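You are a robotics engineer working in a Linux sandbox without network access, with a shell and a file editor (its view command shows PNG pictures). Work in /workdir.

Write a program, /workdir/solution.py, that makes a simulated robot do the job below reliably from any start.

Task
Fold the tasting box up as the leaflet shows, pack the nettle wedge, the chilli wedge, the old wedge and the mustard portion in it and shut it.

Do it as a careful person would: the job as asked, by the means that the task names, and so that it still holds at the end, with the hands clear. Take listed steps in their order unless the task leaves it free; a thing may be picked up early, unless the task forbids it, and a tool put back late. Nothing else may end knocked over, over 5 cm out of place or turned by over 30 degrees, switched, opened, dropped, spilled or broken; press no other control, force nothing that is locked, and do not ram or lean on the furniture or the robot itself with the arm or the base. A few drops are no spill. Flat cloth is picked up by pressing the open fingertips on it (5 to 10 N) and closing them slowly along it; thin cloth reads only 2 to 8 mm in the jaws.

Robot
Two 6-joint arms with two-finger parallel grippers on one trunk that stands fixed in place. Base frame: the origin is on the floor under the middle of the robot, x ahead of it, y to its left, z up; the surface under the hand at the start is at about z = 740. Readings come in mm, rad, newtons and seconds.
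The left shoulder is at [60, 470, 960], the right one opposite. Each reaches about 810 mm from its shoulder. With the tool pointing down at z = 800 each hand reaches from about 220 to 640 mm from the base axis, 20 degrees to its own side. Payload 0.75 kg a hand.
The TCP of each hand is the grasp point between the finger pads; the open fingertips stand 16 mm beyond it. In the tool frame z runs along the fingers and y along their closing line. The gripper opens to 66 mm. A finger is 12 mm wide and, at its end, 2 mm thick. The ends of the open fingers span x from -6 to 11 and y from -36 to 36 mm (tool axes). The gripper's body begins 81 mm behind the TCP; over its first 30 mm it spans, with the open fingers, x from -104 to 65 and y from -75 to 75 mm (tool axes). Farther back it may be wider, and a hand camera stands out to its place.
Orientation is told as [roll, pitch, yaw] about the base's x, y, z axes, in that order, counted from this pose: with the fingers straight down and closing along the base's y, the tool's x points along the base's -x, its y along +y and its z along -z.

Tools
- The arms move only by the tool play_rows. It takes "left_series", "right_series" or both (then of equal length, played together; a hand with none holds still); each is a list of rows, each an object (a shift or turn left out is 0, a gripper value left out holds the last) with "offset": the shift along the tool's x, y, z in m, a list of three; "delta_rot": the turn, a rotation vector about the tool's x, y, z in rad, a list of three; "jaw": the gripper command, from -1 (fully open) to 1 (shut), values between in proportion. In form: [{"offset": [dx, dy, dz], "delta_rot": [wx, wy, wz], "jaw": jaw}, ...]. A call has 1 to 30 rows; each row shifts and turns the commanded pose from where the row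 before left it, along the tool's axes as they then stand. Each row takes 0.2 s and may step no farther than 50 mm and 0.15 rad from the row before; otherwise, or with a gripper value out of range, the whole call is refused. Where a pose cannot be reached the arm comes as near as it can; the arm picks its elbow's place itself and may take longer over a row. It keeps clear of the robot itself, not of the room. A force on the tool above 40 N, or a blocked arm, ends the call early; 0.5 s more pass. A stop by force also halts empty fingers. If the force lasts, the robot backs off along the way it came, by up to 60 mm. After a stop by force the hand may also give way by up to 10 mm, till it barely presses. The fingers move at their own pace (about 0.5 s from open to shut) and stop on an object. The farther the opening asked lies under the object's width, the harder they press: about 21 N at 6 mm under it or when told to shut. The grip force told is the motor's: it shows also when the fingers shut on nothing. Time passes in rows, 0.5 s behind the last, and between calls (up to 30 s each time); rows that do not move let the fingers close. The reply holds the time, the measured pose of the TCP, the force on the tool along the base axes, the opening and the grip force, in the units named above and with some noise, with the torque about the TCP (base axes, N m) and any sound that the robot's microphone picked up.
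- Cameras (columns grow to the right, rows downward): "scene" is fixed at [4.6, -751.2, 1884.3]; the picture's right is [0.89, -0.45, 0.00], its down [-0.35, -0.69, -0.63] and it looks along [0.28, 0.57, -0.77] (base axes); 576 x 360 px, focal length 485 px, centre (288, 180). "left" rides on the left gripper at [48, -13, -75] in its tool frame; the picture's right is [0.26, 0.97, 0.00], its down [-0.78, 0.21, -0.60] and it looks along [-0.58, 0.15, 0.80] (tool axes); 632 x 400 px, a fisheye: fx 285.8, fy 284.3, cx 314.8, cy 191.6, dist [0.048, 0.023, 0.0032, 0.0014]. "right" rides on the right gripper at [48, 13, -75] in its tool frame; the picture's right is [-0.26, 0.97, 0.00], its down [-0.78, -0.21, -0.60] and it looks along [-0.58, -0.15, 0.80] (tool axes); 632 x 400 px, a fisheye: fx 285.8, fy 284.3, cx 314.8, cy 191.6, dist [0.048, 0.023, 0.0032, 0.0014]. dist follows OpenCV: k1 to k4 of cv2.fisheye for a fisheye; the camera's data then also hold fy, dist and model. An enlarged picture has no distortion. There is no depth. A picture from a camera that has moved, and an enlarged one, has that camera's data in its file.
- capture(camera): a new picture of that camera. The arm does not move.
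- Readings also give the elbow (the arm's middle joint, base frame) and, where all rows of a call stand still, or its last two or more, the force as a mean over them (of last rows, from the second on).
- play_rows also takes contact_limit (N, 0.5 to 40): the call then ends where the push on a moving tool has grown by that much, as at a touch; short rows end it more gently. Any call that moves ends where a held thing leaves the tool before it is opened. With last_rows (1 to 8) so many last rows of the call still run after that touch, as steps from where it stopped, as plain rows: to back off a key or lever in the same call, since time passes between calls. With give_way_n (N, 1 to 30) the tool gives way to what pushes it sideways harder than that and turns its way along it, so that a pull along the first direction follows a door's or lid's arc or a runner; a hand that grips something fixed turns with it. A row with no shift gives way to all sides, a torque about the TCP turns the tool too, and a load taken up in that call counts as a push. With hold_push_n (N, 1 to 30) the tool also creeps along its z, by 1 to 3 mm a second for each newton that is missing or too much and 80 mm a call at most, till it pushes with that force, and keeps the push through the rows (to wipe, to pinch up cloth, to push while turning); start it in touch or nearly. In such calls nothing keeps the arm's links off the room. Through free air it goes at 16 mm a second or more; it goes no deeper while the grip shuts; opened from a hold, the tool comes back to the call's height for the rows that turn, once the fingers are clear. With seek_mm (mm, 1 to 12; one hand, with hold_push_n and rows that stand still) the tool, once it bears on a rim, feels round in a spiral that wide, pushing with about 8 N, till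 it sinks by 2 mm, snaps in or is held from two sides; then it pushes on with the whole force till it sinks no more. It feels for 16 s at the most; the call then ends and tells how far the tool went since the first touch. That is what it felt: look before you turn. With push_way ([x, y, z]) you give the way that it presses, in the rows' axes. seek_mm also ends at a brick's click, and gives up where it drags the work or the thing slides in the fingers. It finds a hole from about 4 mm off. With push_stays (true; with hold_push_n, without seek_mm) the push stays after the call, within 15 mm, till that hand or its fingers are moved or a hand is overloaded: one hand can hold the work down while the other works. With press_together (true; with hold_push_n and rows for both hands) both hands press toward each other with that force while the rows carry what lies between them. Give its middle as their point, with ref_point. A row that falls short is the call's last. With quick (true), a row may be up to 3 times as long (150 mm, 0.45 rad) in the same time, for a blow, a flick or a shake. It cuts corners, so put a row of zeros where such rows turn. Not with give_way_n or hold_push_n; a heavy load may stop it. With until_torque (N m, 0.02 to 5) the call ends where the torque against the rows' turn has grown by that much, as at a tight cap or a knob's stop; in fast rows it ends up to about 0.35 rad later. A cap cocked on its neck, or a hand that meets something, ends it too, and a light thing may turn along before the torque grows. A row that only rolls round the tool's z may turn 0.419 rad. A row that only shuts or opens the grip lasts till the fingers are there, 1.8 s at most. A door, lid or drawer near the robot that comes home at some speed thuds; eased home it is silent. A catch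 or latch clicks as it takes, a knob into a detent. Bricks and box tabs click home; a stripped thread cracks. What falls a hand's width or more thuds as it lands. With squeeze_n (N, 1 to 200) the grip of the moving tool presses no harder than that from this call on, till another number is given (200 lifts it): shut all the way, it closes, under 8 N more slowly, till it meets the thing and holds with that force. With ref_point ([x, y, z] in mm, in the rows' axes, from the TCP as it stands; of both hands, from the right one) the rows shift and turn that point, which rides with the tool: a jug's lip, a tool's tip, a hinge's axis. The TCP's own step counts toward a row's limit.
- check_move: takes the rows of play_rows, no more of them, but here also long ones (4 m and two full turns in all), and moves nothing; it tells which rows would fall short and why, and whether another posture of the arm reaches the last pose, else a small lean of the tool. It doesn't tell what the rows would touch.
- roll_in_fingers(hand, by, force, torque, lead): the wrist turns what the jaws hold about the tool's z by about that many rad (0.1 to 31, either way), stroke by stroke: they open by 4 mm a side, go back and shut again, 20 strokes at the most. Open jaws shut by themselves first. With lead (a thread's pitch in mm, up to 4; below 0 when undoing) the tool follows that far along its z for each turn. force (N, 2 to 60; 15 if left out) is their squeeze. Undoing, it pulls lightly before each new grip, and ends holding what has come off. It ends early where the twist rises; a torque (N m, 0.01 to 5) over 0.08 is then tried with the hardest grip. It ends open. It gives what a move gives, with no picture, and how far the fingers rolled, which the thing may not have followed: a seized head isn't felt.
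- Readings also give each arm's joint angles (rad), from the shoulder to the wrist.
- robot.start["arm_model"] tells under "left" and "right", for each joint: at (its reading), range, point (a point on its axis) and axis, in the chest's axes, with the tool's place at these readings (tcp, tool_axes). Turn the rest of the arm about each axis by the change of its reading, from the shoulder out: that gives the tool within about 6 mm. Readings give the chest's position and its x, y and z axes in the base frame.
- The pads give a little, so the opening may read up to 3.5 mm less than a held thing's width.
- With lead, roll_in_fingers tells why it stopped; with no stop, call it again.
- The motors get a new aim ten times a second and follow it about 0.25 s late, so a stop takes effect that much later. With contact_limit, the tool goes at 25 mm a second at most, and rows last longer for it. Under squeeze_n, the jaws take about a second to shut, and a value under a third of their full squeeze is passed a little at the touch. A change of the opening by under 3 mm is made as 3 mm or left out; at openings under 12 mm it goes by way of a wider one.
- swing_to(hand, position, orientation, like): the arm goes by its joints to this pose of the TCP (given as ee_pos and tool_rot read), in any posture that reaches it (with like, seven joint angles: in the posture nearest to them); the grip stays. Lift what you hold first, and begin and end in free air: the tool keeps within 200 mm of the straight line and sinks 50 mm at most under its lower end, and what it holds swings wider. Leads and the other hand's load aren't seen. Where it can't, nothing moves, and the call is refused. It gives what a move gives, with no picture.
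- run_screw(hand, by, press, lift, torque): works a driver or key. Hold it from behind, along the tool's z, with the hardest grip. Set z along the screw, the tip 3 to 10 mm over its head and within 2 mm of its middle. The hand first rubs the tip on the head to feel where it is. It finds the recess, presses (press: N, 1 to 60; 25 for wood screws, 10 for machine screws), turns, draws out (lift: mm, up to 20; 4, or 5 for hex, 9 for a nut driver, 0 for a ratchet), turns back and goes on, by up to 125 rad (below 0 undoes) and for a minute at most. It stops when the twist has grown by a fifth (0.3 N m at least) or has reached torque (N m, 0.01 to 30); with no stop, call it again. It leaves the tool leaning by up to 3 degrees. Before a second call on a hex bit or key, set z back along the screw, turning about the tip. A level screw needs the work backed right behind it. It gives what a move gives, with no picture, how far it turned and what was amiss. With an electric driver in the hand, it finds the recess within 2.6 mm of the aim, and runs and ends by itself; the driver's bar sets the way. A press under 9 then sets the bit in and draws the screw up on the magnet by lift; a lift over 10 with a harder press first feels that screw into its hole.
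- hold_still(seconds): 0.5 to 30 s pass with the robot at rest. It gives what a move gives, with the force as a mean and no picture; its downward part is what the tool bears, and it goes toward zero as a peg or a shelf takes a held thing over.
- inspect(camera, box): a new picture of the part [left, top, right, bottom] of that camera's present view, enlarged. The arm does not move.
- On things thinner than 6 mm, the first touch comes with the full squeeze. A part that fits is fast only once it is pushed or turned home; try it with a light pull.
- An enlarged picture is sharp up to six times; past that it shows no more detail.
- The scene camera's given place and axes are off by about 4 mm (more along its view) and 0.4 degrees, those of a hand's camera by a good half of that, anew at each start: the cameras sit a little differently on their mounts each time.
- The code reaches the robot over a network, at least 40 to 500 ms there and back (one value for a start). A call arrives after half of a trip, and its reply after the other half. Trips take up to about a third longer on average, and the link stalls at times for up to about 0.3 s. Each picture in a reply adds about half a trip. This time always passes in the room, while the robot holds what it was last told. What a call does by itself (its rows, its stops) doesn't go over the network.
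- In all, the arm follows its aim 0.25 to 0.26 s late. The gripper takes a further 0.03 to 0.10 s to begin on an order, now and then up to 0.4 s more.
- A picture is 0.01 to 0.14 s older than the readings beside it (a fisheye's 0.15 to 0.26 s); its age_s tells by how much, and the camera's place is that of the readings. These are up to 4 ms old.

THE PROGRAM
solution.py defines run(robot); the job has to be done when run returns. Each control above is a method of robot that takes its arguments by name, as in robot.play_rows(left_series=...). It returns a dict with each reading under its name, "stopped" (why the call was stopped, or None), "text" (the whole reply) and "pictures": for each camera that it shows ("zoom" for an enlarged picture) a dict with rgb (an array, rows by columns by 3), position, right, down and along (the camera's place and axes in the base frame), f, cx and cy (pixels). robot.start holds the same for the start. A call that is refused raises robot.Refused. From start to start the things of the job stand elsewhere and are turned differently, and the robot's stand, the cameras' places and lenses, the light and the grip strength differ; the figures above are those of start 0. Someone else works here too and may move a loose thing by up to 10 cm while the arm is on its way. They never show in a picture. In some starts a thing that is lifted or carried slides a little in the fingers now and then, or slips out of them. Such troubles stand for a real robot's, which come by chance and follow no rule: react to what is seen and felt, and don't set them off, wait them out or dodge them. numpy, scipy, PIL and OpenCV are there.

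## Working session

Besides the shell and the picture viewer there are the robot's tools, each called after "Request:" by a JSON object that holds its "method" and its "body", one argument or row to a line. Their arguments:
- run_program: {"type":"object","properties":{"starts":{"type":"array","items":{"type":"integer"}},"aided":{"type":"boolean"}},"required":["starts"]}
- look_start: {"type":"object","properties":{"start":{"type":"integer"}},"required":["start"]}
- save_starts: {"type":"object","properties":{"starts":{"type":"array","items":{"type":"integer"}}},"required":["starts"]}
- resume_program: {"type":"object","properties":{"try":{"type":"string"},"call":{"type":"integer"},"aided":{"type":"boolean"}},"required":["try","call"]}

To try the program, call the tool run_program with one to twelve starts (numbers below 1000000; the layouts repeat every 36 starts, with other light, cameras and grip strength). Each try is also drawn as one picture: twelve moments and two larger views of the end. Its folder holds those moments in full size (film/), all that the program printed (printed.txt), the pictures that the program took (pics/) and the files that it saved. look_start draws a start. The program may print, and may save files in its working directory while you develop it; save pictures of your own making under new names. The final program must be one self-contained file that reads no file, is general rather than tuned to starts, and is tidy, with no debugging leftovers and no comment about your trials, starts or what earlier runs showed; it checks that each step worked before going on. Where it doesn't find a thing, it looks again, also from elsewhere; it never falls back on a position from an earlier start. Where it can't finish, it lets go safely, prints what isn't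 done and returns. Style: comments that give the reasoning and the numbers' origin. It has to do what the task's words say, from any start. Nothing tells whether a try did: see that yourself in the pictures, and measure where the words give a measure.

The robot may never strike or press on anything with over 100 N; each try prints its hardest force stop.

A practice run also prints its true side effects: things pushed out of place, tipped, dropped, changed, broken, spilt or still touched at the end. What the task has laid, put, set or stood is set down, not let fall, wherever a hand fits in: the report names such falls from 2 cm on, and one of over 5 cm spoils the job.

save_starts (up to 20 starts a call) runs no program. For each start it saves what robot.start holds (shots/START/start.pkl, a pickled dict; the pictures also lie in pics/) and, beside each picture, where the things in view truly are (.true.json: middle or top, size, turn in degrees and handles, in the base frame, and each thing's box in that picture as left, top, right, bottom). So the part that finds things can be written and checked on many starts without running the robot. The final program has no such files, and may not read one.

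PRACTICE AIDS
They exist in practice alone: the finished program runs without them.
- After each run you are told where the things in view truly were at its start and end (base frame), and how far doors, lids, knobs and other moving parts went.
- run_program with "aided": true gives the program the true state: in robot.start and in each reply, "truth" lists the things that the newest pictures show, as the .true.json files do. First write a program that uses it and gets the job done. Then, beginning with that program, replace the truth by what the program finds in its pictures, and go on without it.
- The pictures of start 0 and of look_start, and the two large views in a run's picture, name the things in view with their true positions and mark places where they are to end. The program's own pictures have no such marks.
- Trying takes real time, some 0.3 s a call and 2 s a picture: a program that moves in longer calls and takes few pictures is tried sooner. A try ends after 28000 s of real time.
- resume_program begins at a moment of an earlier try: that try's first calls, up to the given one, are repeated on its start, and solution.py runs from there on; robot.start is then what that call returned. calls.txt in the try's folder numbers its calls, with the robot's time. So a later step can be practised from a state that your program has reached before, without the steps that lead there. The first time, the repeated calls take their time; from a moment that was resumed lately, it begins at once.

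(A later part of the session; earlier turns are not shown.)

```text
truly, at the start (base frame, mm): tasting box middle [435.0, 76.0, 741.0], turned -171.0 degrees; nettle wedge middle [483.0, 387.0, 752.0], turned -156.0 degrees; tasting box inside top [435.0, 75.0, 743.0], turned -171.0 degrees; chilli wedge middle [387.0, 391.0, 752.0], turned 85.0 degrees; old wedge middle [611.0, -428.0, 752.0], turned -108.0 degrees; mustard portion middle [367.0, -367.0, 752.0], turned 53.0 degrees; tasting box front wall middle [415.0, 198.0, 741.0], turned to -0.0 degrees (shut 90.0, open 0.0); tasting box wall top middle [411.0, 228.0, 741.0], turned to -0.0 degrees (shut 90.0, open 0.0); tasting box inner wall middle [406.0, 257.0, 741.0], turned to -0.0 degrees (shut 90.0, open 0.0); tasting box right front ear middle [299.0, 179.0, 741.0], turned to -0.0 degrees (shut 90.0, open 0.0); tasting box right side middle [318.0, 58.0, 741.0], turned to 0.0 degrees (shut 90.0, open 0.0); tasting box left front ear middle [532.0, 216.0, 741.0], turned to -0.0 degrees (shut 90.0, open 0.0); tasting box right lid wing middle [366.0, -182.0, 741.0], turned to 0.0 degrees (shut 90.0, open 0.0); tasting box right back ear middle [337.0, -63.0, 741.0], turned to 0.0 degrees (shut 90.0, open 0.0); tasting box left side middle [551.0, 95.0, 741.0], turned to 0.0 degrees (shut 90.0, open 0.0); tasting box lid middle [472.0, -162.0, 741.0], turned to 0.0 degrees (shut 90.0, open 0.0)
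truly, at the end (base frame, mm): tasting box middle [398.0, -1.0, 741.0], turned -179.0 degrees; tasting box inside top [398.0, -3.0, 743.0], turned -179.0 degrees; tasting box wall top middle [396.0, 93.0, 795.0], turned to 89.1 degrees (shut 90.0, open 0.0); tasting box right front ear middle [334.0, 92.0, 768.0], turned to 89.6 degrees (shut 90.0, open 0.0); tasting box front wall middle [396.0, 96.0, 768.0], turned to 89.5 degrees (shut 90.0, open 0.0); tasting box right back ear middle [337.0, -94.0, 768.0], turned to 92.0 degrees (shut 90.0, open 0.0); tasting box back wall middle [399.0, -98.0, 768.0], turned to 87.9 degrees (shut 90.0, open 0.0); tasting box lid flap middle [396.0, 84.0, 775.0], turned to 88.4 degrees (shut 90.0, open 0.0); tasting box lid middle [398.0, -8.0, 796.0], turned to 91.3 degrees (shut 90.0, open 0.0); tasting box right lid wing middle [312.0, -5.0, 775.0], turned to 93.1 degrees (shut 90.0, open 0.0)
truly, parts that move: tasting box front wall turns from 90 (shut) to 0 (open) degrees: -0 at the start, -0 to 90.5 on the way, 89.5 at the end; tasting box wall top turns from 90 (shut) to 0 (open) degrees: -0 at the start, -0.9 to 98 on the way, 89.1 at the end; tasting box inner wall turns from 90 (shut) to 0 (open) degrees: -0 at the start, -1.4 to 103.2 on the way, 90.1 at the end; tasting box right front ear turns from 90 (shut) to 0 (open) degrees: -0 at the start, -46.6 to 150.1 on the way, 89.6 at the end; tasting box right side turns from 90 (shut) to 0 (open) degrees: 0 at the start, 0 to 151.4 on the way, 89.5 at the end; tasting box left front ear turns from 90 (shut) to 0 (open) degrees: -0 at the start, -44.5 to 157.8 on the way, 89.6 at the end; tasting box right lid wing turns from 90 (shut) to 0 (open) degrees: 0 at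 the start, 0 to 156.7 on the way, 93.1 at the end; tasting box right back ear turns from 90 (shut) to 0 (open) degrees: 0 at the start, -46.6 to 156.5 on the way, 92 at the end
The box is folded, packed and shut.

start 83: the program ran to its end; ended at 1932 s after 964 calls; force stops 0; side effects: none; picture: runs/097_start83/film.png
truly, at the start (base frame, mm): tasting box middle [437.0, 173.0, 741.0], turned -179.0 degrees; nettle wedge middle [508.0, 486.0, 752.0], turned 119.0 degrees; tasting box inside top [437.0, 172.0, 743.0], turned -179.0 degrees; chilli wedge middle [360.0, 481.0, 752.0], turned 129.0 degrees; old wedge middle [640.0, -240.0, 752.0], turned -45.0 degrees; mustard portion middle [326.0, -333.0, 752.0], turned -83.0 degrees; tasting box right back ear middle [320.0, 50.0, 741.0], turned to 0.0 degrees (shut 90.0, open 0.0); tasting box right lid wing middle [332.0, -73.0, 741.0], turned to 0.0 degrees (shut 90.0, open 0.0); tasting box back wall middle [438.0, 50.0, 741.0], turned to -0.0 degrees (shut 90.0, open 0.0); tasting box lid middle [440.0, -68.0, 741.0], turned to 0.0 degrees (shut 90.0, open 0.0); tasting box wall top middle [435.0, 327.0, 741.0], turned to -0.0 degrees (shut 90.0, open 0.0); tasting box front wall middle [435.0, 297.0, 741.0], turned to -0.0 degrees (shut 90.0, open 0.0); tasting box inner wall middle [435.0, 356.0, 741.0], turned to -0.0 degrees (shut 90.0, open 0.0); tasting box right side middle [319.0, 172.0, 741.0], turned to 0.0 degrees (shut 90.0, open 0.0); tasting box right front ear middle [317.0, 295.0, 741.0], turned to -0.0 degrees (shut 90.0, open 0.0); tasting box left front ear middle [553.0, 297.0, 741.0], turned to -0.0 degrees (shut 90.0, open 0.0)
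truly, at the end (base frame, mm): tasting box middle [392.0, 3.0, 741.0], turned -180.0 degrees; tasting box inside top [392.0, 2.0, 743.0], turned -180.0 degrees; old wedge middle [430.0, -29.0, 755.0], turned -46.0 degrees; tasting box wall top middle [392.0, 97.0, 795.0], turned to 88.8 degrees (shut 90.0, open 0.0); tasting box right front ear middle [329.0, 97.0, 768.0], turned to 89.6 degrees (shut 90.0, open 0.0); tasting box front wall middle [392.0, 100.0, 768.0], turned to 89.5 degrees (shut 90.0, open 0.0); tasting box inner wall middle [392.0, 93.0, 769.0], turned to 90.4 degrees (shut 90.0, open 0.0); tasting box right back ear middle [331.0, -90.0, 768.0], turned to 91.0 degrees (shut 90.0, open 0.0); tasting box lid flap middle [392.0, 89.0, 766.0], turned to 86.0 degrees (shut 90.0, open 0.0); tasting box back wall middle [393.0, -94.0, 768.0], turned to 88.0 degrees (shut 90.0, open 0.0); tasting box left back ear middle [455.0, -88.0, 768.0], turned to 92.0 degrees (shut 90.0, open 0.0); ring weight middle [565.0, -682.0, 750.0], turned -90.0 degrees; tasting box lid middle [392.0, -3.0, 791.0], turned to 93.9 degrees (shut 90.0, open 0.0); tasting box right side middle [301.0, 3.0, 768.0], turned to 89.6 degrees (shut 90.0, open 0.0)
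truly, parts that move: tasting box right back ear turns from 90 (shut) to 0 (open) degrees: 0 at the start, -42.1 to 154.6 on the way, 91 at the end; tasting box right lid wing turns from 90 (shut) to 0 (open) degrees: 0 at the start, 0 to 155.6 on the way, 92.1 at the end; tasting box back wall turns from 90 (shut) to 0 (open) degrees: -0 at the start, -0.4 to 90.6 on the way, 88 at the end; tasting box lid turns from 90 (shut) to 0 (open) degrees: 0 at the start, -0.9 to 93.9 on the way, 93.9 at the end; tasting box wall top turns from 90 (shut) to 0 (open) degrees: -0 at the start, -0.3 to 98.1 on the way, 88.8 at the end; tasting box front wall turns from 90 (shut) to 0 (open) degrees: -0 at the start, -0 to 90.5 on the way, 89.5 at the end; tasting box inner wall turns from 90 (shut) to 0 (open) degrees: -0 at the start, -0.2 to 99.4 on the way, 90.4 at the end; tasting box right side turns from 90 (shut) to 0 (open) degrees: 0 at the start, 0 to 150.2 on the way, 89.6 at the end
The box is folded, packed and shut.

start 84: the program ran to its end; ended at 1622 s after 851 calls; force stops 0; side effects: none; picture: runs/097_start84/film.png
truly, at the start (base frame, mm): tasting box middle [476.0, 30.0, 741.0], turned -176.0 degrees; nettle wedge middle [631.0, 374.0, 752.0], turned 144.0 degrees; tasting box inside top [476.0, 28.0, 743.0], turned -176.0 degrees; chilli wedge middle [477.0, 384.0, 752.0], turned 13.0 degrees; old wedge middle [637.0, -422.0, 752.0], turned 125.0 degrees; mustard portion middle [459.0, -405.0, 752.0], turned -174.0 degrees; tasting box right front ear middle [349.0, 143.0, 741.0], turned to -0.0 degrees (shut 90.0, open 0.0); tasting box right side middle [358.0, 21.0, 741.0], turned to 0.0 degrees (shut 90.0,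 open 0.0); tasting box right back ear middle [367.0, -101.0, 741.0], turned to 0.0 degrees (shut 90.0, open 0.0); tasting box front wall middle [466.0, 153.0, 741.0], turned to -0.0 degrees (shut 90.0, open 0.0); tasting box wall top middle [464.0, 182.0, 741.0], turned to -0.0 degrees (shut 90.0, open 0.0); tasting box inner wall middle [462.0, 212.0, 741.0], turned to -0.0 degrees (shut 90.0, open 0.0); tasting box right lid wing middle [386.0, -222.0, 741.0], turned to 0.0 degrees (shut 90.0, open 0.0); tasting box back wall middle [485.0, -93.0, 741.0], turned to -0.0 degrees (shut 90.0, open 0.0); tasting box lid middle [494.0, -211.0, 741.0], turned to 0.0 degrees (shut 90.0, open 0.0); tasting box left front ear middle [584.0, 161.0, 741.0], turned to -0.0 degrees (shut 90.0, open 0.0)
truly, at the end (base frame, mm): tasting box middle [357.0, 202.0, 742.0], turned 180.0 degrees; nettle wedge middle [391.0, 234.0, 755.0], turned 45.0 degrees; tasting box inside top [357.0, 200.0, 743.0], turned 180.0 degrees; chilli wedge middle [327.0, 232.0, 755.0], turned 135.0 degrees; old wedge middle [670.0, -341.0, 752.0], turned 94.0 degrees; mustard portion middle [459.0, -405.0, 752.0], turned -174.0 degrees; tasting box wall top middle [357.0, 295.0, 795.0], turned to 90.3 degrees (shut 90.0, open 0.0); tasting box front wall middle [357.0, 298.0, 768.0], turned to 89.5 degrees (shut 90.0, open 0.0); tasting box inner wall middle [357.0, 291.0, 768.0], turned to 88.9 degrees (shut 90.0, open 0.0); tasting box right front ear middle [295.0, 295.0, 768.0], turned to 89.6 degrees (shut 90.0, open 0.0); tasting box right side middle [266.0, 202.0, 768.0], turned to 89.9 degrees (shut 90.0, open 0.0); tasting box left side middle [449.0, 201.0, 768.0], turned to 89.6 degrees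 (shut 90.0, open 0.0); tasting box lid flap middle [357.0, -153.0, 742.0], turned to 0.0 degrees (shut 90.0, open 0.0); tasting box right back ear middle [295.0, 109.0, 768.0], turned to 91.0 degrees (shut 90.0, open 0.0); tasting box left back ear middle [419.0, 111.0, 768.0], turned to 94.7 degrees (shut 90.0, open 0.0); tasting box back wall middle [357.0, 78.0, 742.0], turned to -0.0 degrees (shut 90.0, open 0.0)
truly, parts that move: tasting box right front ear turns from 90 (shut) to 0 (open) degrees: -0 at the start, -46.9 to 154.4 on the way, 89.6 at the end; tasting box right side turns from 90 (shut) to 0 (open) degrees: 0 at the start, 0 to 151.5 on the way, 89.9 at the end; tasting box right back ear turns from 90 (shut) to 0 (open) degrees: 0 at the start, -46.8 to 155.4 on the way, 91 at the end; tasting box front wall turns from 90 (shut) to 0 (open) degrees: -0 at the start, -0 to 90.5 on the way, 89.5 at the end; tasting box wall top turns from 90 (shut) to 0 (open) degrees: -0 at the start, -0 to 97.8 on the way, 90.3 at the end; tasting box inner wall turns from 90 (shut) to 0 (open) degrees: -0 at the start, -0 to 103.9 on the way, 88.9 at the end; tasting box right lid wing turns from 90 (shut) to 0 (open) degrees: 0 at the start, 0 to 0 on the way, 0 at the end; tasting box back wall turns from 90 (shut) to 0 (open) degrees: -0 at the start, -0.5 to 0.1 on the way, -0 at the end
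Not done: pack the portions, fold the wings and the flap in, shut the lid (the old wedge would not go into the box).

start 85: the program ran to its end; ended at 255 s after 190 calls; force stops 0; side effects: none; picture: runs/097_start85/film.png
truly, at the start (base frame, mm): tasting box middle [413.0, 60.0, 741.0], turned -178.0 degrees; nettle wedge middle [641.0, 305.0, 752.0], turned 8.0 degrees; tasting box inside top [413.0, 58.0, 743.0], turned -178.0 degrees; chilli wedge middle [595.0, 454.0, 752.0], turned -127.0 degrees; old wedge middle [450.0, -440.0, 752.0], turned 29.0 degrees; mustard portion middle [578.0, -347.0, 752.0], turned -155.0 degrees; tasting box right side middle [295.0, 55.0, 741.0], turned to 0.0 degrees (shut 90.0, open 0.0); tasting box right front ear middle [290.0, 177.0, 741.0], turned to -0.0 degrees (shut 90.0, open 0.0); tasting box right back ear middle [300.0, -68.0, 741.0], turned to 0.0 degrees (shut 90.0, open 0.0); tasting box right lid wing middle [315.0, -189.0, 741.0], turned to 0.0 degrees (shut 90.0, open 0.0); tasting box front wall middle [408.0, 183.0, 741.0], turned to -0.0 degrees (shut 90.0, open 0.0); tasting box back wall middle [418.0, -64.0, 741.0], turned to -0.0 degrees (shut 90.0, open 0.0); tasting box lid middle [422.0, -181.0, 741.0], turned to 0.0 degrees (shut 90.0, open 0.0); tasting box wall top middle [407.0, 213.0, 741.0], turned to -0.0 degrees (shut 90.0, open 0.0); tasting box inner wall middle [405.0, 242.0, 741.0], turned to -0.0 degrees (shut 90.0, open 0.0); tasting box lid flap middle [427.0, -295.0, 741.0], turned to 0.0 degrees (shut 90.0, open 0.0)
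truly, at the end (base frame, mm): tasting box middle [413.0, 60.0, 741.0], turned -178.0 degrees; nettle wedge middle [641.0, 305.0, 752.0], turned 8.0 degrees; tasting box inside top [413.0, 58.0, 743.0], turned -178.0 degrees; chilli wedge middle [595.0, 454.0, 752.0], turned -127.0 degrees; old wedge middle [450.0, -440.0, 752.0], turned 29.0 degrees; mustard portion middle [578.0, -347.0, 752.0], turned -155.0 degrees; tasting box lid flap middle [427.0, -295.0, 741.0], turned to 0.0 degrees (shut 90.0, open 0.0); tasting box inner wall middle [405.0, 242.0, 741.0], turned to -0.0 degrees (shut 90.0, open 0.0); tasting box wall top middle [407.0, 213.0, 741.0], turned to -0.0 degrees (shut 90.0, open 0.0); tasting box right lid wing middle [315.0, -189.0, 741.0], turned to 0.0 degrees (shut 90.0, open 0.0); tasting box right front ear middle [290.0, 177.0, 741.0], turned to -0.0 degrees (shut 90.0, open 0.0); tasting box front wall middle [408.0, 183.0, 741.0], turned to -0.0 degrees (shut 90.0, open 0.0); tasting box lid middle [422.0, -181.0, 741.0], turned to 0.0 degrees (shut 90.0, open 0.0); tasting box left front ear middle [526.0, 187.0, 741.0], turned to -0.0 degrees (shut 90.0, open 0.0); tasting box left lid wing middle [530.0, -181.0, 741.0], turned to 0.0 degrees (shut 90.0, open 0.0); tasting box right back ear middle [300.0, -68.0, 741.0], turned to 0.0 degrees (shut 90.0, open 0.0)
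truly, parts that move: tasting box right side turns from 90 (shut) to 0 (open) degrees: 0 at the start, 0 to 0 on the way, 0 at the end; tasting box right front ear turns from 90 (shut) to 0 (open) degrees: -0 at the start, -0 to -0 on the way, -0 at the end; tasting box right back ear turns from 90 (shut) to 0 (open) degrees: 0 at the start, 0 to 0 on the way, 0 at the end; tasting box right lid wing turns from 90 (shut) to 0 (open) degrees: 0 at the start, 0 to 0 on the way, 0 at the end; tasting box front wall turns from 90 (shut) to 0 (open) degrees: -0 at the start, -0 to -0 on the way, -0 at the end; tasting box back wall turns from 90 (shut) to 0 (open) degrees: -0 at the start, -0 to -0 on the way, -0 at the end; tasting box lid turns from 90 (shut) to 0 (open) degrees: 0 at the start, 0 to 0 on the way, 0 at the end; tasting box wall top turns from 90 (shut) to 0 (open) degrees: -0 at the start, -0 to -0 on the way, -0 at the end
Not done: make room for the blank, fold the sides up, fold the ears in, lock the front wall, pack the portions, fold the wings and the flap in, shut the lid (the arms could not be calibrated on the blank).

start 86: the program ran to its end; ended at 2215 s after 1080 calls; force stops 0; side effects: none; picture: runs/097_start86/film.png
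truly, at the start (base frame, mm): tasting box middle [412.0, -4.0, 741.0], turned 179.0 degrees; nettle wedge middle [637.0, 342.0, 752.0], turned 44.0 degrees; tasting box inside top [412.0, -6.0, 743.0], turned 179.0 degrees; chilli wedge middle [366.0, 346.0, 752.0], turned -72.0 degrees; old wedge middle [591.0, -335.0, 752.0], turned -16.0 degrees; mustard portion middle [565.0, -430.0, 752.0], turned 162.0 degrees; tasting box right front ear middle [296.0, 120.0, 741.0], turned to -0.0 degrees (shut 90.0, open 0.0); tasting box front wall middle [414.0, 119.0, 741.0], turned to -0.0 degrees (shut 90.0, open 0.0); tasting box wall top middle [414.0, 149.0, 741.0], turned to -0.0 degrees (shut 90.0, open 0.0); tasting box inner wall middle [415.0, 178.0, 741.0], turned to -0.0 degrees (shut 90.0, open 0.0); tasting box right side middle [294.0, -3.0, 741.0], turned to 0.0 degrees (shut 90.0, open 0.0); tasting box right back ear middle [292.0, -125.0, 741.0], turned to 0.0 degrees (shut 90.0, open 0.0); tasting box left front ear middle [532.0, 116.0, 741.0], turned to -0.0 degrees (shut 90.0, open 0.0); tasting box back wall middle [410.0, -128.0, 741.0], turned to -0.0 degrees (shut 90.0, open 0.0); tasting box left side middle [530.0, -6.0, 741.0], turned to 0.0 degrees (shut 90.0, open 0.0); tasting box right lid wing middle [300.0, -248.0, 741.0], turned to 0.0 degrees (shut 90.0, open 0.0)
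truly, at the end (base frame, mm): tasting box middle [390.0, 4.0, 741.0], turned -179.0 degrees; tasting box inside top [390.0, 2.0, 743.0], turned -179.0 degrees; old wedge middle [426.0, -30.0, 755.0], turned -46.0 degrees; tasting box wall top middle [388.0, 98.0, 795.0], turned to 89.0 degrees (shut 90.0, open 0.0); tasting box right front ear middle [326.0, 96.0, 768.0], turned to 89.6 degrees (shut 90.0, open 0.0); tasting box front wall middle [388.0, 101.0, 768.0], turned to 89.5 degrees (shut 90.0, open 0.0); tasting box right back ear middle [329.0, -89.0, 768.0], turned to 92.1 degrees (shut 90.0, open 0.0); tasting box back wall middle [391.0, -93.0, 768.0], turned to 88.0 degrees (shut 90.0, open 0.0); tasting box lid flap middle [388.0, 89.0, 773.0], turned to 88.0 degrees (shut 90.0, open 0.0); tasting box left back ear middle [454.0, -86.0, 768.0], turned to 93.5 degrees (shut 90.0, open 0.0); tasting box lid middle [390.0, -3.0, 795.0], turned to 91.8 degrees (shut 90.0, open 0.0); tasting box right lid wing middle [303.0, -1.0, 774.0], turned to 91.7 degrees (shut 90.0, open 0.0)
truly, parts that move: tasting box right front ear turns from 90 (shut) to 0 (open) degrees: -0 at the start, -46.7 to 151.6 on the way, 89.6 at the end; tasting box front wall turns from 90 (shut) to 0 (open) degrees: -0 at the start, -0 to 90.5 on the way, 89.5 at the end; tasting box wall top turns from 90 (shut) to 0 (open) degrees: -0 at the start, -0.7 to 98 on the way, 89 at the end; tasting box inner wall turns from 90 (shut) to 0 (open) degrees: -0 at the start, -1 to 98.8 on the way, 90.2 at the end; tasting box right side turns from 90 (shut) to 0 (open) degrees: 0 at the start, 0 to 151.4 on the way, 89.3 at the end; tasting box right back ear turns from 90 (shut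) to 0 (open) degrees: 0 at the start, -46.6 to 157 on the way, 92.1 at the end; tasting box left front ear turns from 90 (shut) to 0 (open) degrees: -0 at the start, -53.4 to 157 on the way, 89.6 at the end; tasting box back wall turns from 90 (shut) to 0 (open) degrees: -0 at the start, -0.5 to 90.6 on the way, 88 at the end
The box is folded, packed and shut.

start 87: the program ran to its end; ended at 2139 s after 1120 calls; force stops 0; side effects: none; picture: runs/097_start87/film.png
truly, at the start (base frame, mm): tasting box middle [462.0, 97.0, 741.0], turned 150.0 degrees; nettle wedge middle [607.0, 357.0, 752.0], turned 92.0 degrees; tasting box inside top [461.0, 95.0, 743.0], turned 150.0 degrees; chilli wedge middle [437.0, 357.0, 752.0], turned 36.0 degrees; old wedge middle [628.0, -344.0, 752.0], turned -23.0 degrees; mustard portion middle [424.0, -311.0, 752.0], turned -35.0 degrees; tasting box lid middle [340.0, -112.0, 741.0], turned to -0.0 degrees (shut 90.0, open 0.0); tasting box right side middle [360.0, 156.0, 741.0], turned to 0.0 degrees (shut 90.0, open 0.0); tasting box right front ear middle [422.0, 262.0, 741.0], turned to -0.0 degrees (shut 90.0, open 0.0); tasting box lid flap middle [283.0, -210.0, 741.0], turned to 0.0 degrees (shut 90.0, open 0.0); tasting box left lid wing middle [432.0, -169.0, 741.0], turned to 0.0 degrees (shut 90.0, open 0.0); tasting box right lid wing middle [245.0, -60.0, 741.0], turned to 0.0 degrees (shut 90.0, open 0.0); tasting box back wall middle [400.0, -10.0, 741.0], turned to -0.0 degrees (shut 90.0, open 0.0); tasting box front wall middle [524.0, 203.0, 741.0], turned to -0.0 degrees (shut 90.0, open 0.0); tasting box right back ear middle [298.0, 50.0, 741.0], turned to 0.0 degrees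 (shut 90.0, open 0.0); tasting box wall top middle [539.0, 229.0, 741.0], turned to -0.0 degrees (shut 90.0, open 0.0)
truly, at the end (base frame, mm): tasting box middle [396.0, 8.0, 741.0], turned -179.0 degrees; tasting box inside top [396.0, 6.0, 743.0], turned -179.0 degrees; tasting box wall top middle [395.0, 101.0, 795.0], turned to 87.4 degrees (shut 90.0, open 0.0); tasting box front wall middle [395.0, 104.0, 768.0], turned to 89.5 degrees (shut 90.0, open 0.0); tasting box inner wall middle [395.0, 97.0, 769.0], turned to 91.8 degrees (shut 90.0, open 0.0); tasting box right back ear middle [335.0, -87.0, 768.0], turned to 89.9 degrees (shut 90.0, open 0.0); tasting box lid flap middle [395.0, 93.0, 768.0], turned to 86.1 degrees (shut 90.0, open 0.0); tasting box back wall middle [397.0, -90.0, 768.0], turned to 87.7 degrees (shut 90.0, open 0.0); tasting box left back ear middle [460.0, -85.0, 768.0], turned to 89.5 degrees (shut 90.0, open 0.0); tasting box lid middle [396.0, 0.0, 792.0], turned to 93.7 degrees (shut 90.0, open 0.0); tasting box right side middle [304.0, 6.0, 768.0], turned to 89.6 degrees (shut 90.0, open 0.0); tasting box right lid wing middle [309.0, 2.0, 771.0], turned to 90.6 degrees (shut 90.0, open 0.0)
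truly, parts that move: tasting box lid turns from 90 (shut) to 0 (open) degrees: -0 at the start, -1.2 to 94.3 on the way, 93.7 at the end; tasting box right side turns from 90 (shut) to 0 (open) degrees: 0 at the start, -0.1 to 150.9 on the way, 89.6 at the end; tasting box right front ear turns from 90 (shut) to 0 (open) degrees: -0 at the start, -45 to 152.3 on the way, 89.6 at the end; tasting box lid flap turns from 90 (shut) to 0 (open) degrees: 0 at the start, 0 to 121 on the way, 86.1 at the end; tasting box left lid wing turns from 90 (shut) to 0 (open) degrees: 0 at the start, 0 to 157.4 on the way, 89.7 at the end; tasting box right lid wing turns from 90 (shut) to 0 (open) degrees: 0 at the start, 0 to 155.3 on the way, 90.6 at the end; tasting box back wall turns from 90 (shut) to 0 (open) degrees: -0 at the start, -0.2 to 90.6 on the way, 87.7 at the end; tasting box front wall turns from 90 (shut) to 0 (open) degrees: -0 at the start, -0 to 90.5 on the way, 89.5 at the end
The box is folded, packed and shut.

start 88: the program ran to its end; ended at 2220 s after 1023 calls; force stops 0; side effects: none; picture: runs/097_start88/film.png
truly, at the start (base frame, mm): tasting box middle [460.0, 68.0, 741.0], turned 171.0 degrees; nettle wedge middle [553.0, 407.0, 752.0], turned 50.0 degrees; tasting box inside top [460.0, 66.0, 743.0], turned 171.0 degrees; chilli wedge middle [323.0, 316.0, 752.0], turned -81.0 degrees; old wedge middle [634.0, -353.0, 752.0], turned 119.0 degrees; mustard portion middle [409.0, -389.0, 752.0], turned -67.0 degrees; tasting box right back ear middle [325.0, -36.0, 741.0], turned to 0.0 degrees (shut 90.0, open 0.0); tasting box right lid wing middle [316.0, -158.0, 741.0], turned to 0.0 degrees (shut 90.0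, open 0.0); tasting box right front ear middle [362.0, 207.0, 741.0], turned to -0.0 degrees (shut 90.0, open 0.0); tasting box right side middle [343.0, 86.0, 741.0], turned to 0.0 degrees (shut 90.0, open 0.0); tasting box back wall middle [441.0, -54.0, 741.0], turned to -0.0 degrees (shut 90.0, open 0.0); tasting box lid middle [424.0, -171.0, 741.0], turned to 0.0 degrees (shut 90.0, open 0.0); tasting box front wall middle [479.0, 190.0, 741.0], turned to -0.0 degrees (shut 90.0, open 0.0); tasting box wall top middle [483.0, 219.0, 741.0], turned to -0.0 degrees (shut 90.0, open 0.0); tasting box inner wall middle [488.0, 248.0, 741.0], turned to -0.0 degrees (shut 90.0, open 0.0); tasting box lid flap middle [406.0, -283.0, 741.0], turned to 0.0 degrees (shut 90.0, open 0.0)
truly, at the end (base frame, mm): tasting box middle [388.0, 1.0, 741.0], turned -180.0 degrees; tasting box inside top [388.0, 0.0, 743.0], turned -180.0 degrees; old wedge middle [423.0, -33.0, 755.0], turned -45.0 degrees; tasting box wall top middle [388.0, 95.0, 795.0], turned to 88.5 degrees (shut 90.0, open 0.0); tasting box front wall middle [388.0, 98.0, 768.0], turned to 89.5 degrees (shut 90.0, open 0.0); tasting box inner wall middle [388.0, 91.0, 769.0], turned to 90.7 degrees (shut 90.0, open 0.0); tasting box right back ear middle [327.0, -92.0, 768.0], turned to 89.5 degrees (shut 90.0, open 0.0); tasting box back wall middle [389.0, -96.0, 768.0], turned to 87.8 degrees (shut 90.0, open 0.0); tasting box lid flap middle [388.0, 87.0, 766.0], turned to 85.5 degrees (shut 90.0, open 0.0); tasting box left back ear middle [451.0, -92.0, 768.0], turned to 89.5 degrees (shut 90.0, open 0.0); tasting box lid middle [388.0, -6.0, 791.0], turned to 94.3 degrees (shut 90.0, open 0.0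); tasting box right side middle [297.0, 1.0, 768.0], turned to 89.6 degrees (shut 90.0, open 0.0)
truly, parts that move: tasting box right back ear turns from 90 (shut) to 0 (open) degrees: 0 at the start, -48.2 to 158.5 on the way, 89.5 at the end; tasting box right lid wing turns from 90 (shut) to 0 (open) degrees: 0 at the start, 0 to 156.2 on the way, 91.8 at the end; tasting box right front ear turns from 90 (shut) to 0 (open) degrees: -0 at the start, -48.2 to 151.4 on the way, 89.6 at the end; tasting box right side turns from 90 (shut) to 0 (open) degrees: 0 at the start, 0 to 151.8 on the way, 89.6 at the end; tasting box back wall turns from 90 (shut) to 0 (open) degrees: -0 at the start, -0.5 to 90.6 on the way, 87.8 at the end; tasting box lid turns from 90 (shut) to 0 (open) degrees: 0 at the start, -1.4 to 94.3 on the way, 94.3 at the end; tasting box front wall turns from 90 (shut) to 0 (open) degrees: -0 at the start, -0 to 90.5 on the way, 89.5 at the end; tasting box wall top turns from 90 (shut) to 0 (open) degrees: -0 at the start, -0 to 98.1 on the way, 88.5 at the end
The box is folded, packed and shut.

start 89: the program ran to its end; ended at 2061 s after 929 calls; force stops 0; side effects: none; picture: runs/097_start89/film.png
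truly, at the start (base frame, mm): tasting box middle [441.0, 60.0, 741.0], turned 156.0 degrees; nettle wedge middle [576.0, 305.0, 752.0], turned -167.0 degrees; tasting box inside top [440.0, 59.0, 743.0], turned 156.0 degrees; chilli wedge middle [359.0, 374.0, 752.0], turned -44.0 degrees; old wedge middle [469.0, -383.0, 752.0], turned 156.0 degrees; mustard portion middle [621.0, -387.0, 752.0], turned 162.0 degrees; tasting box right side middle [333.0, 108.0, 741.0], turned to 0.0 degrees (shut 90.0, open 0.0); tasting box right front ear middle [383.0, 220.0, 741.0], turned to -0.0 degrees (shut 90.0, open 0.0); tasting box right back ear middle [283.0, -3.0, 741.0], turned to 0.0 degrees (shut 90.0, open 0.0); tasting box front wall middle [491.0, 173.0, 741.0], turned to -0.0 degrees (shut 90.0, open 0.0); tasting box wall top middle [503.0, 200.0, 741.0], turned to -0.0 degrees (shut 90.0, open 0.0); tasting box back wall middle [390.0, -52.0, 741.0], turned to -0.0 degrees (shut 90.0, open 0.0); tasting box right lid wing middle [242.0, -119.0, 741.0], turned to 0.0 degrees (shut 90.0, open 0.0); tasting box inner wall middle [515.0, 227.0, 741.0], turned to -0.0 degrees (shut 90.0, open 0.0); tasting box lid middle [342.0, -160.0, 741.0], turned to 0.0 degrees (shut 90.0, open 0.0); tasting box left side middle [548.0, 12.0, 741.0], turned to 0.0 degrees (shut 90.0, open 0.0)
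truly, at the end (base frame, mm): tasting box middle [389.0, 2.0, 741.0], turned -179.0 degrees; tasting box inside top [389.0, 0.0, 743.0], turned -179.0 degrees; old wedge middle [425.0, -30.0, 755.0], turned -44.0 degrees; tasting box wall top middle [387.0, 95.0, 795.0], turned to 86.7 degrees (shut 90.0, open 0.0); tasting box front wall middle [387.0, 99.0, 768.0], turned to 89.5 degrees (shut 90.0, open 0.0); tasting box right back ear middle [328.0, -92.0, 768.0], turned to 89.5 degrees (shut 90.0, open 0.0); tasting box back wall middle [390.0, -96.0, 768.0], turned to 87.7 degrees (shut 90.0, open 0.0); tasting box inner wall middle [387.0, 92.0, 769.0], turned to 92.6 degrees (shut 90.0, open 0.0); tasting box lid flap middle [387.0, 87.0, 767.0], turned to 85.8 degrees (shut 90.0, open 0.0); tasting box left back ear middle [452.0, -91.0, 768.0], turned to 89.5 degrees (shut 90.0, open 0.0); tasting box lid middle [389.0, -5.0, 792.0], turned to 94.1 degrees (shut 90.0, open 0.0); tasting box right lid wing middle [302.0, -4.0, 771.0], turned to 91.7 degrees (shut 90.0, open 0.0)
truly, parts that move: tasting box right side turns from 90 (shut) to 0 (open) degrees: 0 at the start, 0 to 153 on the way, 89.6 at the end; tasting box right front ear turns from 90 (shut) to 0 (open) degrees: -0 at the start, -52.6 to 156.9 on the way, 89.6 at the end; tasting box right back ear turns from 90 (shut) to 0 (open) degrees: 0 at the start, -52.6 to 156.2 on the way, 89.5 at the end; tasting box front wall turns from 90 (shut) to 0 (open) degrees: -0 at the start, -0 to 90.5 on the way, 89.5 at the end; tasting box wall top turns from 90 (shut) to 0 (open) degrees: -0 at the start, -0 to 98.1 on the way, 86.7 at the end; tasting box back wall turns from 90 (shut) to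 0 (open) degrees: -0 at the start, -0.4 to 90.5 on the way, 87.7 at the end; tasting box right lid wing turns from 90 (shut) to 0 (open) degrees: 0 at the start, 0 to 155.5 on the way, 91.7 at the end; tasting box inner wall turns from 90 (shut) to 0 (open) degrees: -0 at the start, -0 to 109.7 on the way, 92.6 at the end
The box is folded, packed and shut.

start 90: the program ran to its end; ended at 1870 s after 952 calls; force stops 0; side effects: none; picture: runs/097_start90/film.png
truly, at the start (base frame, mm): tasting box middle [395.0, 41.0, 741.0], turned -170.0 degrees; nettle wedge middle [517.0, 313.0, 752.0], turned -172.0 degrees; tasting box inside top [395.0, 39.0, 743.0], turned -170.0 degrees; chilli wedge middle [385.0, 392.0, 752.0], turned 17.0 degrees; old wedge middle [648.0, -413.0, 752.0], turned -50.0 degrees; mustard portion middle [493.0, -418.0, 752.0], turned 136.0 degrees; tasting box front wall middle [374.0, 162.0, 741.0], turned to -0.0 degrees (shut 90.0, open 0.0); tasting box right back ear middle [299.0, -100.0, 741.0], turned to 0.0 degrees (shut 90.0, open 0.0); tasting box right lid wing middle [329.0, -219.0, 741.0], turned to 0.0 degrees (shut 90.0, open 0.0); tasting box wall top middle [369.0, 192.0, 741.0], turned to -0.0 degrees (shut 90.0, open 0.0); tasting box right front ear middle [258.0, 141.0, 741.0], turned to -0.0 degrees (shut 90.0, open 0.0); tasting box inner wall middle [364.0, 220.0, 741.0], turned to -0.0 degrees (shut 90.0, open 0.0); tasting box back wall middle [415.0, -81.0, 741.0], turned to -0.0 degrees (shut 90.0, open 0.0); tasting box right side middle [278.0, 21.0, 741.0], turned to 0.0 degrees (shut 90.0, open 0.0); tasting box lid middle [435.0, -197.0, 741.0], turned to 0.0 degrees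 (shut 90.0, open 0.0); tasting box left front ear middle [490.0, 181.0, 741.0], turned to -0.0 degrees (shut 90.0, open 0.0)
truly, at the end (base frame, mm): tasting box middle [393.0, 8.0, 741.0], turned -179.0 degrees; tasting box inside top [393.0, 6.0, 743.0], turned -179.0 degrees; mustard portion middle [352.0, -38.0, 755.0], turned 136.0 degrees; tasting box wall top middle [391.0, 101.0, 795.0], turned to 87.6 degrees (shut 90.0, open 0.0); tasting box front wall middle [391.0, 104.0, 768.0], turned to 89.5 degrees (shut 90.0, open 0.0); tasting box inner wall middle [391.0, 97.0, 769.0], turned to 91.6 degrees (shut 90.0, open 0.0); tasting box lid flap middle [391.0, 93.0, 772.0], turned to 87.8 degrees (shut 90.0, open 0.0); tasting box right back ear middle [332.0, -85.0, 768.0], turned to 92.6 degrees (shut 90.0, open 0.0); tasting box back wall middle [394.0, -90.0, 768.0], turned to 88.0 degrees (shut 90.0, open 0.0); tasting box lid middle [393.0, 1.0, 794.0], turned to 92.0 degrees (shut 90.0, open 0.0); tasting box right side middle [301.0, 6.0, 768.0], turned to 89.5 degrees (shut 90.0, open 0.0); tasting box right lid wing middle [306.0, 3.0, 774.0], turned to 91.5 degrees (shut 90.0, open 0.0)
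truly, parts that move: tasting box front wall turns from 90 (shut) to 0 (open) degrees: -0 at the start, -0 to 90.5 on the way, 89.5 at the end; tasting box right back ear turns from 90 (shut) to 0 (open) degrees: 0 at the start, -50 to 158.7 on the way, 92.6 at the end; tasting box right lid wing turns from 90 (shut) to 0 (open) degrees: 0 at the start, 0 to 154.8 on the way, 91.5 at the end; tasting box wall top turns from 90 (shut) to 0 (open) degrees: -0 at the start, -0 to 98 on the way, 87.6 at the end; tasting box right front ear turns from 90 (shut) to 0 (open) degrees: -0 at the start, -50.1 to 148.2 on the way, 89.6 at the end; tasting box inner wall turns from 90 (shut) to 0 (open) degrees: -0 at the start, -1.6 to 99.1 on the way, 91.6 at the end; tasting box back wall turns from 90 (shut) to 0 (open) degrees: -0 at the start, -0.9 to 90.6 on the way, 88 at the end; tasting box right side turns from 90 (shut) to 0 (open) degrees: 0 at the start, 0 to 151.8 on the way, 89.5 at the end
The box is folded, packed and shut.
```

```bash
cd /workdir; cat runs/097_start84/printed.txt; cat runs/097_start85/printed.txt; ls runs/097_start84 runs/097_start85; ls runs/097_start84/pics | wc -l; ls runs/097_start85/pics | wc -l; cat dev/src/65_pack*
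```

```text
Not done: pack the portions, fold the wings and the flap in, shut the lid (the old wedge would not go into the box).
Not done: make room for the blank, fold the sides up, fold the ears in, lock the front wall, pack the portions, fold the wings and the flap in, shut the lid (the arms could not be calibrated on the blank).
runs/097_start84:
calls.txt
film
film.png
pics
printed.txt
solution.py

runs/097_start85:
calls.txt
film
film.png
pics
printed.txt
solution.py
298
144


# ---------------------------------------------------------------------------------------------
# Packing
# ---------------------------------------------------------------------------------------------

# The wedges lie on the tray's diagonals, their points 6 mm from the middle: that leaves room for
# the fingers on both sides of each, and 7 mm for the lid's wings along the walls.
SLOTS = {name: vec(60 * np.cos(rad(angle)), 60 * np.sin(rad(angle)), rad(angle))
         for name, angle in zip(PORTIONS, (45, 135, -45, -135))}
# A portion that slipped out over a wall would tumble. So each is first set down on the flat lid,
# and then goes in low and lengthwise, through the gap of 62 mm between the back ears.
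ENTRIES = {name: rad(90) * np.sign(slot[1]) for name, slot in SLOTS.items()}
LOW, IN_GAP = 35, 46     # its foot's height: just above the others, and where the ears' corners are cut off
SQUEEZE = 4.5            # N; soft food dents from 7 N on, and the first touch overshoots a little


def outlines(shape, standing=False):
    """The panels as they are seen from above: all, or only those that stand up."""
    corners = [apply(move, np.vstack([PANELS[name].corners + UP * z for z in (0, CARD)]))
               for name, move in shape.moves().items()]
    return [X for X in corners if not standing or X[:, 2].max() > TABLE + 10]


def clearance(X, others):
    """How far, seen from above, the hull of some points lies from the hulls of others."""
    def hull(X):
        corners = cv2.convexHull(X[:, :2].astype(np.float32))[:, 0]
        return corners, unit((np.roll(corners, -1, 0) - corners)[:, ::-1] * (1, -1))

    def apart(A, B):
        return ((B[0] @ A[1].T).min(0) - (A[0] * A[1]).sum(1)).max()

    mine = hull(np.asarray(X))
    return min((max(apart(mine, other), apart(other, mine)) for other in map(hull, others)), default=np.inf)


def fingers(T, opening):
    """The two fingers' ends, as far up as a wall reaches; each flares by 20 degrees."""
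    return [apply(T, [(x, side * (opening / 2 + y), -25) for x in (-14, 20) for y in (0, 16)]) for side in (1, -1)]


def hand_for(place):
    """The hand on a place's side. The middle belongs to the left one, which fills the tray."""
    return HANDS[int(place[1] < -40)]


class Packer:
    """Finds the portions, and carries them aside or into the box."""

    def __init__(self, folder):
        self.folder, self.rig = folder, folder.rig
        self.places = {}            # where each portion was last seen or put
        self.views = []             # the last survey of the table

    def ground(self, place):
        return TABLE + CARD * (clearance(footprint("", place), outlines(self.folder.shape)) < 0)

    def obstacles(self, name):
        return outlines(self.folder.shape, True) + [footprint(*item) for item in self.places.items() if item[0] != name]

    def survey(self):
        """Look over the whole table; gives all that may be a portion, the surest first."""
        rig, self.views, found = self.rig, [], []
        for x, z, lean in ((300, 1060, 18), (330, 1120, 0), (330, 1120, -16), (330, 1120, -32)):
            rig.play({hand: rig.joint_track(hand, [tip_at((x, 380 * arm.side, z), hand_axes((lean, 0)))], 66)
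                      for hand, arm in rig.arms.items()})
            self.views += rig.look(*HANDS)
        rig.rest()
        self.views.append(rig.overview())
        for view in self.views:
            found += portions_in(view, (500, 0), (300, 650))
            found += portions_in(view, apply(self.folder.shape.frame, -120 * V)[:2], (130, 250), TABLE + CARD)
        return sorted(found, key=lambda match: -match[0])

    def glance(self, hand, name, place, span):
        """How well a hand's camera shows a portion near a place, and where."""
        view, = self.rig.look(hand)
        found = portions_in(view, place[:2], span, self.ground(place))
        log('   look', name, place[:2], [(round(float(s), 2), n[:3], np.round(p * (1, 1, 57.3)).tolist()) for s, n, p in found])
        return next(((score, seen) for score, kind, seen in found if kind == name), (0, None))

    def look_at(self, name, place):
        """Look for a portion from close by, twice if it is not where it was; True if it is found."""
        for _ in range(2):
            hand = hand_for(place)
            arm, point = self.rig.arms[hand], vec(*place[:2], TABLE + 110)
            out = unit((point - arm.shoulder) * (1, 1, 0))
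            R = about_z(np.arctan2(out[1], out[0])) @ hand_axes((-12, 0))
            poses = [tip_at(point - back * out, R) for back in range(50, 200, 10)]
            self.rig.make_way(hand)
            self.rig.travel(hand, next((T for T in poses if arm.solve(T) is not None), poses[-1]), jaw=66)
            score, seen = self.glance(hand, name, place, 125)
            if seen is None:
                return False
            if score > 0.45 and np.linalg.norm((seen - place)[:2]) < 40:
                self.places[name] = seen
                return True
            place = seen
        return False

    def locate(self, name):
        """Where a portion is right now."""
        if name in self.places and self.look_at(name, self.places[name]):
            return self.places[name]
        for _ in range(2):
            tried = []
            for _, kind, place in self.survey():
                if kind == name and len(tried) < 4 and all(np.linalg.norm((place - p)[:2]) > 40 for p in tried):
                    tried.append(place)
                    if self.look_at(name, place):
                        return self.places[name]
        raise Trouble(f"the {name} is not to be found")

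    def grips(self, name, tilt):
        """The poses within reach that grip a portion 7 mm above its foot, and the openings that
        there is room for, the roomiest first. The hand leans toward its shoulder by `tilt`."""
        place, wedge, obstacles = self.places[name], "wedge" in name, self.obstacles(name)
        arm, grips = self.rig.arms[hand_for(place)], []
        out = unit((place - arm.shoulder) * (1, 1, 0))
        for flip in rad([0, 180] if wedge else np.arange(0, 360, 30)):
            R = turn(np.cross(out, UP) * rad(tilt)) @ about_z(place[2] + flip) @ TOOL_DOWN
            # Of a leaning hand's open fingers, the lower one has to stay off the table.
            height = max(7, 3 + 33 * abs(R[2, 1])) + self.ground(place) - TABLE
            # The pads meet a wedge with their edges, so their middles lie 8 mm short of its centre of mass.
            T = tip_at(apply(flat(*place), (-8 * wedge, 0, height)), R)
            if any(arm.solve(raised(T, up)) is None for up in (-5, 85)):
                continue
            for opening in (66, 56, 48) if wedge else (66, 60):
                if min(clearance(X, obstacles) for X in fingers(T, opening)) > 0:
                    # The camera mount keeps off the robot's platform, and off the leaflet behind the box.
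                    x, y, _ = apply(T, (-118, 0, -95))
                    grips.append((min(x - 180, np.hypot(x - 750, y) - 250, 150) + opening - 10 * T[0, 0], T, opening))
                    break
        return [grip[1:] for grip in sorted(grips, key=lambda grip: -grip[0])]

    def stations(self, name, goal):
        """The places that a portion has to pass on its way to a goal, each with a height."""
        shape, place = self.folder.shape, self.places[name]
        (_, v, yaw), end = shape.local(place), shape.local(goal)
        if np.abs(end[:2]).max() < 90:
            along = ENTRIES[name] if "wedge" in name else yaw
            way = [((0, at, along), height) for at, height in ((-165, LOW), (-140, IN_GAP), (-48, IN_GAP)) if at > v]
        elif np.abs(end[0]) < 90 and end[1] < -125 < v:
            # Round the far side: it turns where its point clears the wall, and goes on lengthwise.
            way = [(at, LOW) for at in ((160, v, yaw), (160, v, end[2]), (142, -125, end[2]), (90, -165, end[2]))]
        else:
            # The hand draws back from the leaflet before it turns.
            way = [(shape.local((min(place[0], 500), *place[1:])), LOW)]
        return [(place, LOW), *[(shape.on_table(at), height) for at, height in way], (goal, LOW)]

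    def route(self, name, grip, goal):
        """The hand's poses that take a portion to a goal; None if it cannot, or would graze a wall."""
        place, walls = self.places[name], outlines(self.folder.shape, True)
        arm, hold = self.rig.arms[hand_for(place)], inverse(flat(*place)) @ raised(grip, TABLE - self.ground(place))
        stations = [np.r_[at, height] for at, height in self.stations(name, goal)]

        def carried(station):
            return raised(flat(*station[:3]), station[3]) @ hold

        drop = carried(np.r_[goal, self.ground(goal) - TABLE])
        joints = [arm.solve(T) for T in (*map(carried, stations), raised(drop, -5), raised(drop, 80))]
        if any(q is None for q in joints):
            return None
        way = stations[:1]
        for station, change in zip(stations[1:], np.diff(joints, axis=0)):
            # It turns the way that the wrist can.
            roll = change[0] - change[5]
            station[2] = way[-1][2] + roll + (station[2] - way[-1][2] - roll + np.pi) % (2 * np.pi) - np.pi
            count = int(np.linalg.norm((station - way[-1]) * (1, 1, 100, 1)) / 22) + 2
            way += list(np.linspace(way[-1], station, count)[1:])
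        room = [clearance(footprint(name, station[:3]), walls) for station in way]
        if min(room) < min(0, room[0]) - 2 or any(arm.solve(carried(station)) is None for station in way):
            return None
        return [*map(carried, way), drop]

    def way_for(self, name, goals, tilts):
        """A grip and its opening, one of the goals and the route there; or None."""
        obstacles = self.obstacles(name)
        for tilt in tilts:
            # Lifted between jaws that are askew, a portion twists out of them.
            grips = [grip for grip in self.grips(name, tilt) if abs(grip[0][2, 1]) < 0.15]
            for goal in goals:
                for grip, opening in grips:
                    route = self.route(name, grip, goal)
                    if route and min(clearance(X, obstacles) for X in fingers(route[-1], width_of(name) + 12)) > 0:
                        return grip, opening, goal, route
        return None

    def way_nearer(self, name):
        """Like way_for, but it drags a portion that lies far out over the table toward the arm."""
        place, obstacles = self.places[name], outlines(self.folder.shape) + self.obstacles(name)
        back = (self.rig.arms[hand_for(place)].shoulder - place) * (1, 1, 0)
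        shifts = [about_z(rad(swerve)) @ unit(back) * far for far in (110, 70, 40) for swerve in (0, 25, -25, 50, -50)]
        for shift in shifts if np.linalg.norm(back) > 560 else ():
            if clearance(np.vstack([footprint(name, place + shift * s) for s in (0.3, 1)]), obstacles) > 12:
                for tilt in range(0, 41, 4):
                    for grip, opening in self.grips(name, tilt):
                        return grip, opening, place + shift, [pose(shift * s) @ grip for s in np.linspace(0, 1, 9)]
        return None

    def take(self, hand, name, grip, opening):
        """Grip a portion, after a last look from just above it; False if it is not there any more."""
        rig, place = self.rig, self.places[name]
        rig.travel(hand, raised(grip, 85), jaw=66)
        rig.go(hand, raised(grip, 55), step=20)
        rig.settle(hand)
        _, seen = self.glance(hand, name, place, 25)
        if (seen is None or np.linalg.norm((seen - place)[:2]) > 7
                or "wedge" in name and np.cos(seen[2] - place[2]) < 0.99):
            return False
        rig.go(hand, raised(grip, 26), jaw=opening, step=15)
        rig.settle(hand)
        rig.go(hand, grip, step=10)
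        rig.go(hand, *[(grip, 0, NONE)] * 10, squeeze_n=SQUEEZE)
        log(f'   grip {rig.arms[hand].width} g{rig.robot.last[hand + "_grasp_force"]}', dev_item(rig, name, hand))
        return abs(rig.arms[hand].width - width_of(name)) < 9

    def carry(self, name, grip, opening, goal, route):
        """Pick a portion up and set it down; False if it was missed or slipped out."""
        rig, hand = self.rig, hand_for(self.places[name])
        arm, (*way, drop), done = rig.arms[hand], route, False
        if self.take(hand, name, grip, opening):
            try:
                rig.go(hand, *way, step=25, carrying=True)
                log(f'   carried {arm.width}', dev_item(rig, name, hand))
                rig.settle(hand)
                rig.go(hand, raised(drop, 6), *[raised(drop, -1)] * 2, step=6, carrying=True)
                done = arm.width > width_of(name) - 14
            except Trouble as why:
                log('   lost', why, arm.width)
                # A portion that is still in the jaws is taken back, not let fall.
                if arm.width > width_of(name) - 14:
                    here = np.argmin([gap(T, arm.tool())[0] for T in way])
                    rig.go(hand, *way[here::-1], raised(grip, 6), grip, grip, step=15)
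            self.places[name] = goal if done else arm.tip() * (1, 1, 0)
        T, wide = arm.tool(arm.aim), width_of(name) + 12 if done else min(opening, arm.width + 12)
        rig.go(hand, *[(T, wide, NONE)] * 5, (raised(T, TABLE + 115 - T[2, 3]), wide, NONE), step=15, squeeze_n=200)
        log('   put', dev_item(rig, name, hand))
        return done

    def shove(self, name):
        """Push a portion 45 mm out of a place where the open fingers find no room beside it."""
        rig, place, obstacles = self.rig, self.places[name], self.obstacles(name)
        hand, pushes = hand_for(place), []
        # Pushed square on a face, in line with its centre of mass, it goes straight.
        faces = ((0, 29), (108.6, 17), (-108.6, 17)) if "wedge" in name else [(a, 26) for a in range(0, 360, 30)]
        for angle, radius in faces:
            face = flat(*place[:2], place[2] + rad(angle))
            for roll in (90, -90):
                start, end = (face @ tip_at((x, 0, 11), hand_axes(roll=roll)) for x in (radius + 14, radius - 40))
                if (min(clearance(X, obstacles) for X in fingers(start, 0)) > 0
                        and all(rig.arms[hand].solve(raised(T, up)) is not None for T in (start, end) for up in (0, 90))):
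                    room = clearance(footprint(name, place) - 45 * face[:3, 0], obstacles)
                    pushes.append((room - 5 * start[0, 0], start, end))
        if not pushes:
            raise Trouble(f"the {name} cannot be got at")
        _, start, end = max(pushes, key=lambda push: push[0])
        rig.travel(hand, raised(start, 90), jaw=0)
        rig.go(hand, start, step=15)
        rig.go(hand, end, between(end, start, 0.25), step=8)
        rig.go(hand, raised(between(end, start, 0.25), 90))
        log('   shoved', dev_item(rig, name, hand))

    def bare(self, place, radius):
        """Whether the last survey showed table all round a place, or else a portion."""
        points = apply(flat(*place), ring(rad(np.arange(0, 360, 15)), radius, 0))
        seen = np.any([view.sample(view.green, view.project(points)) > 0.65 for view in self.views], 0)
        known = np.any([np.linalg.norm(points[:, :2] - p[:2], axis=1) < 65 for p in self.places.values()], 0)
        return (seen | known).mean() > 0.85

    def set_aside(self, name, taken):
        """Move a portion to the nearest place within easy reach that is clear of some outlines."""
        place = self.places[name]
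        side = self.rig.arms[hand_for(place)].side
        others = [p for other, p in self.places.items() if other != name]
        spots = [vec(x, y * side, yaw) for x in range(350, 571, 20) for y in range(370, 481, 20) for yaw in (0, np.pi)]
        spots = [spot for spot in spots if all(np.linalg.norm((spot - p)[:2]) > 115 for p in others)
                 and self.bare(spot, 55) and clearance(footprint(name, spot), taken) > 33]
        spots.sort(key=lambda spot: np.linalg.norm((spot - place)[:2]) - 30 * np.cos(spot[2] - place[2]))
        way = self.way_for(name, spots[:24], range(0, 33, 4)) or self.way_nearer(name)
        if way:
            self.carry(name, *way)
        else:
            self.shove(name)

    def clear(self, taken):
        """Take the portions out of the outlines that the box and the hands are going to need."""
        if not self.views:
            self.places = {name: place for _, name, place in self.survey()[::-1]}
        for name in PORTIONS:
            for _ in range(6):
                if clearance(footprint(name, self.locate(name)), taken) > 22:
                    break
                self.set_aside(name, taken)
            else:
                raise Trouble(f"the {name} is still in the way")
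        self.rig.rest()

    def slots(self, name):
        """The free places in the tray: the portion's own slot, the others', and then any."""
        shape, others = self.folder.shape, [footprint(*item) for item in self.places.items() if item[0] != name]
        anywhere = sorted((vec(u, v, yaw) for u in range(-54, 55, 12) for v in range(-54, 55, 12)
                           for yaw in rad(np.arange(0, 360, 45))), key=lambda p: np.linalg.norm((p - SLOTS[name])[:2]))
        slots = [shape.on_table(slot) for slot in [SLOTS[name], *SLOTS.values(), *anywhere]
                 if np.abs(footprint(name, slot)[:, :2]).max() < 80]
        if "wedge" not in name:
            slots = [np.r_[slot[:2], self.places[name][2]] for slot in slots]
        return [slot for slot in slots if clearance(footprint(name, slot), others) > 3][:16]

    def is_packed(self, name):
        """Whether a portion lies inside the tray, and clear of where the wings come down (85.6 mm)."""
        return np.abs(footprint(name, self.folder.shape.local(self.places[name]))[:, :2]).max() < 84

    def pack(self, name):
        """A portion that has slipped out, even inside the tray, is picked up again if it can be."""
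        set_down = False
        for _ in range(12):
            self.folder.see()
            shape = self.folder.shape
            u, v, yaw = shape.local(self.locate(name))
            if set_down and self.is_packed(name):
                return
            inside = abs(u) < 92 and abs(v) < 125
            if inside or (abs(u) < 30 and v < 0 and (np.cos(yaw - ENTRIES[name]) > 0.8 or "wedge" not in name)):
                way = self.way_for(name, self.slots(name), [0])
                set_down = bool(way) and self.carry(name, *way)
                if not way and self.is_packed(name):
                    return
                if not way and inside:
                    self.shove(name)
                if way or inside:
                    continue
            turns = [ENTRIES[name]] if "wedge" in name else yaw + rad([0, 60, -60])
            on_lid = [shape.on_table((0, at, angle)) for at in (-190, -215) for angle in turns]
            way = self.way_for(name, on_lid, range(0, 17, 4))
            if way:
                self.carry(name, *way)
            else:
                self.set_aside(name, outlines(shape))
        raise Trouble(f"the {name} would not go into the box")
```

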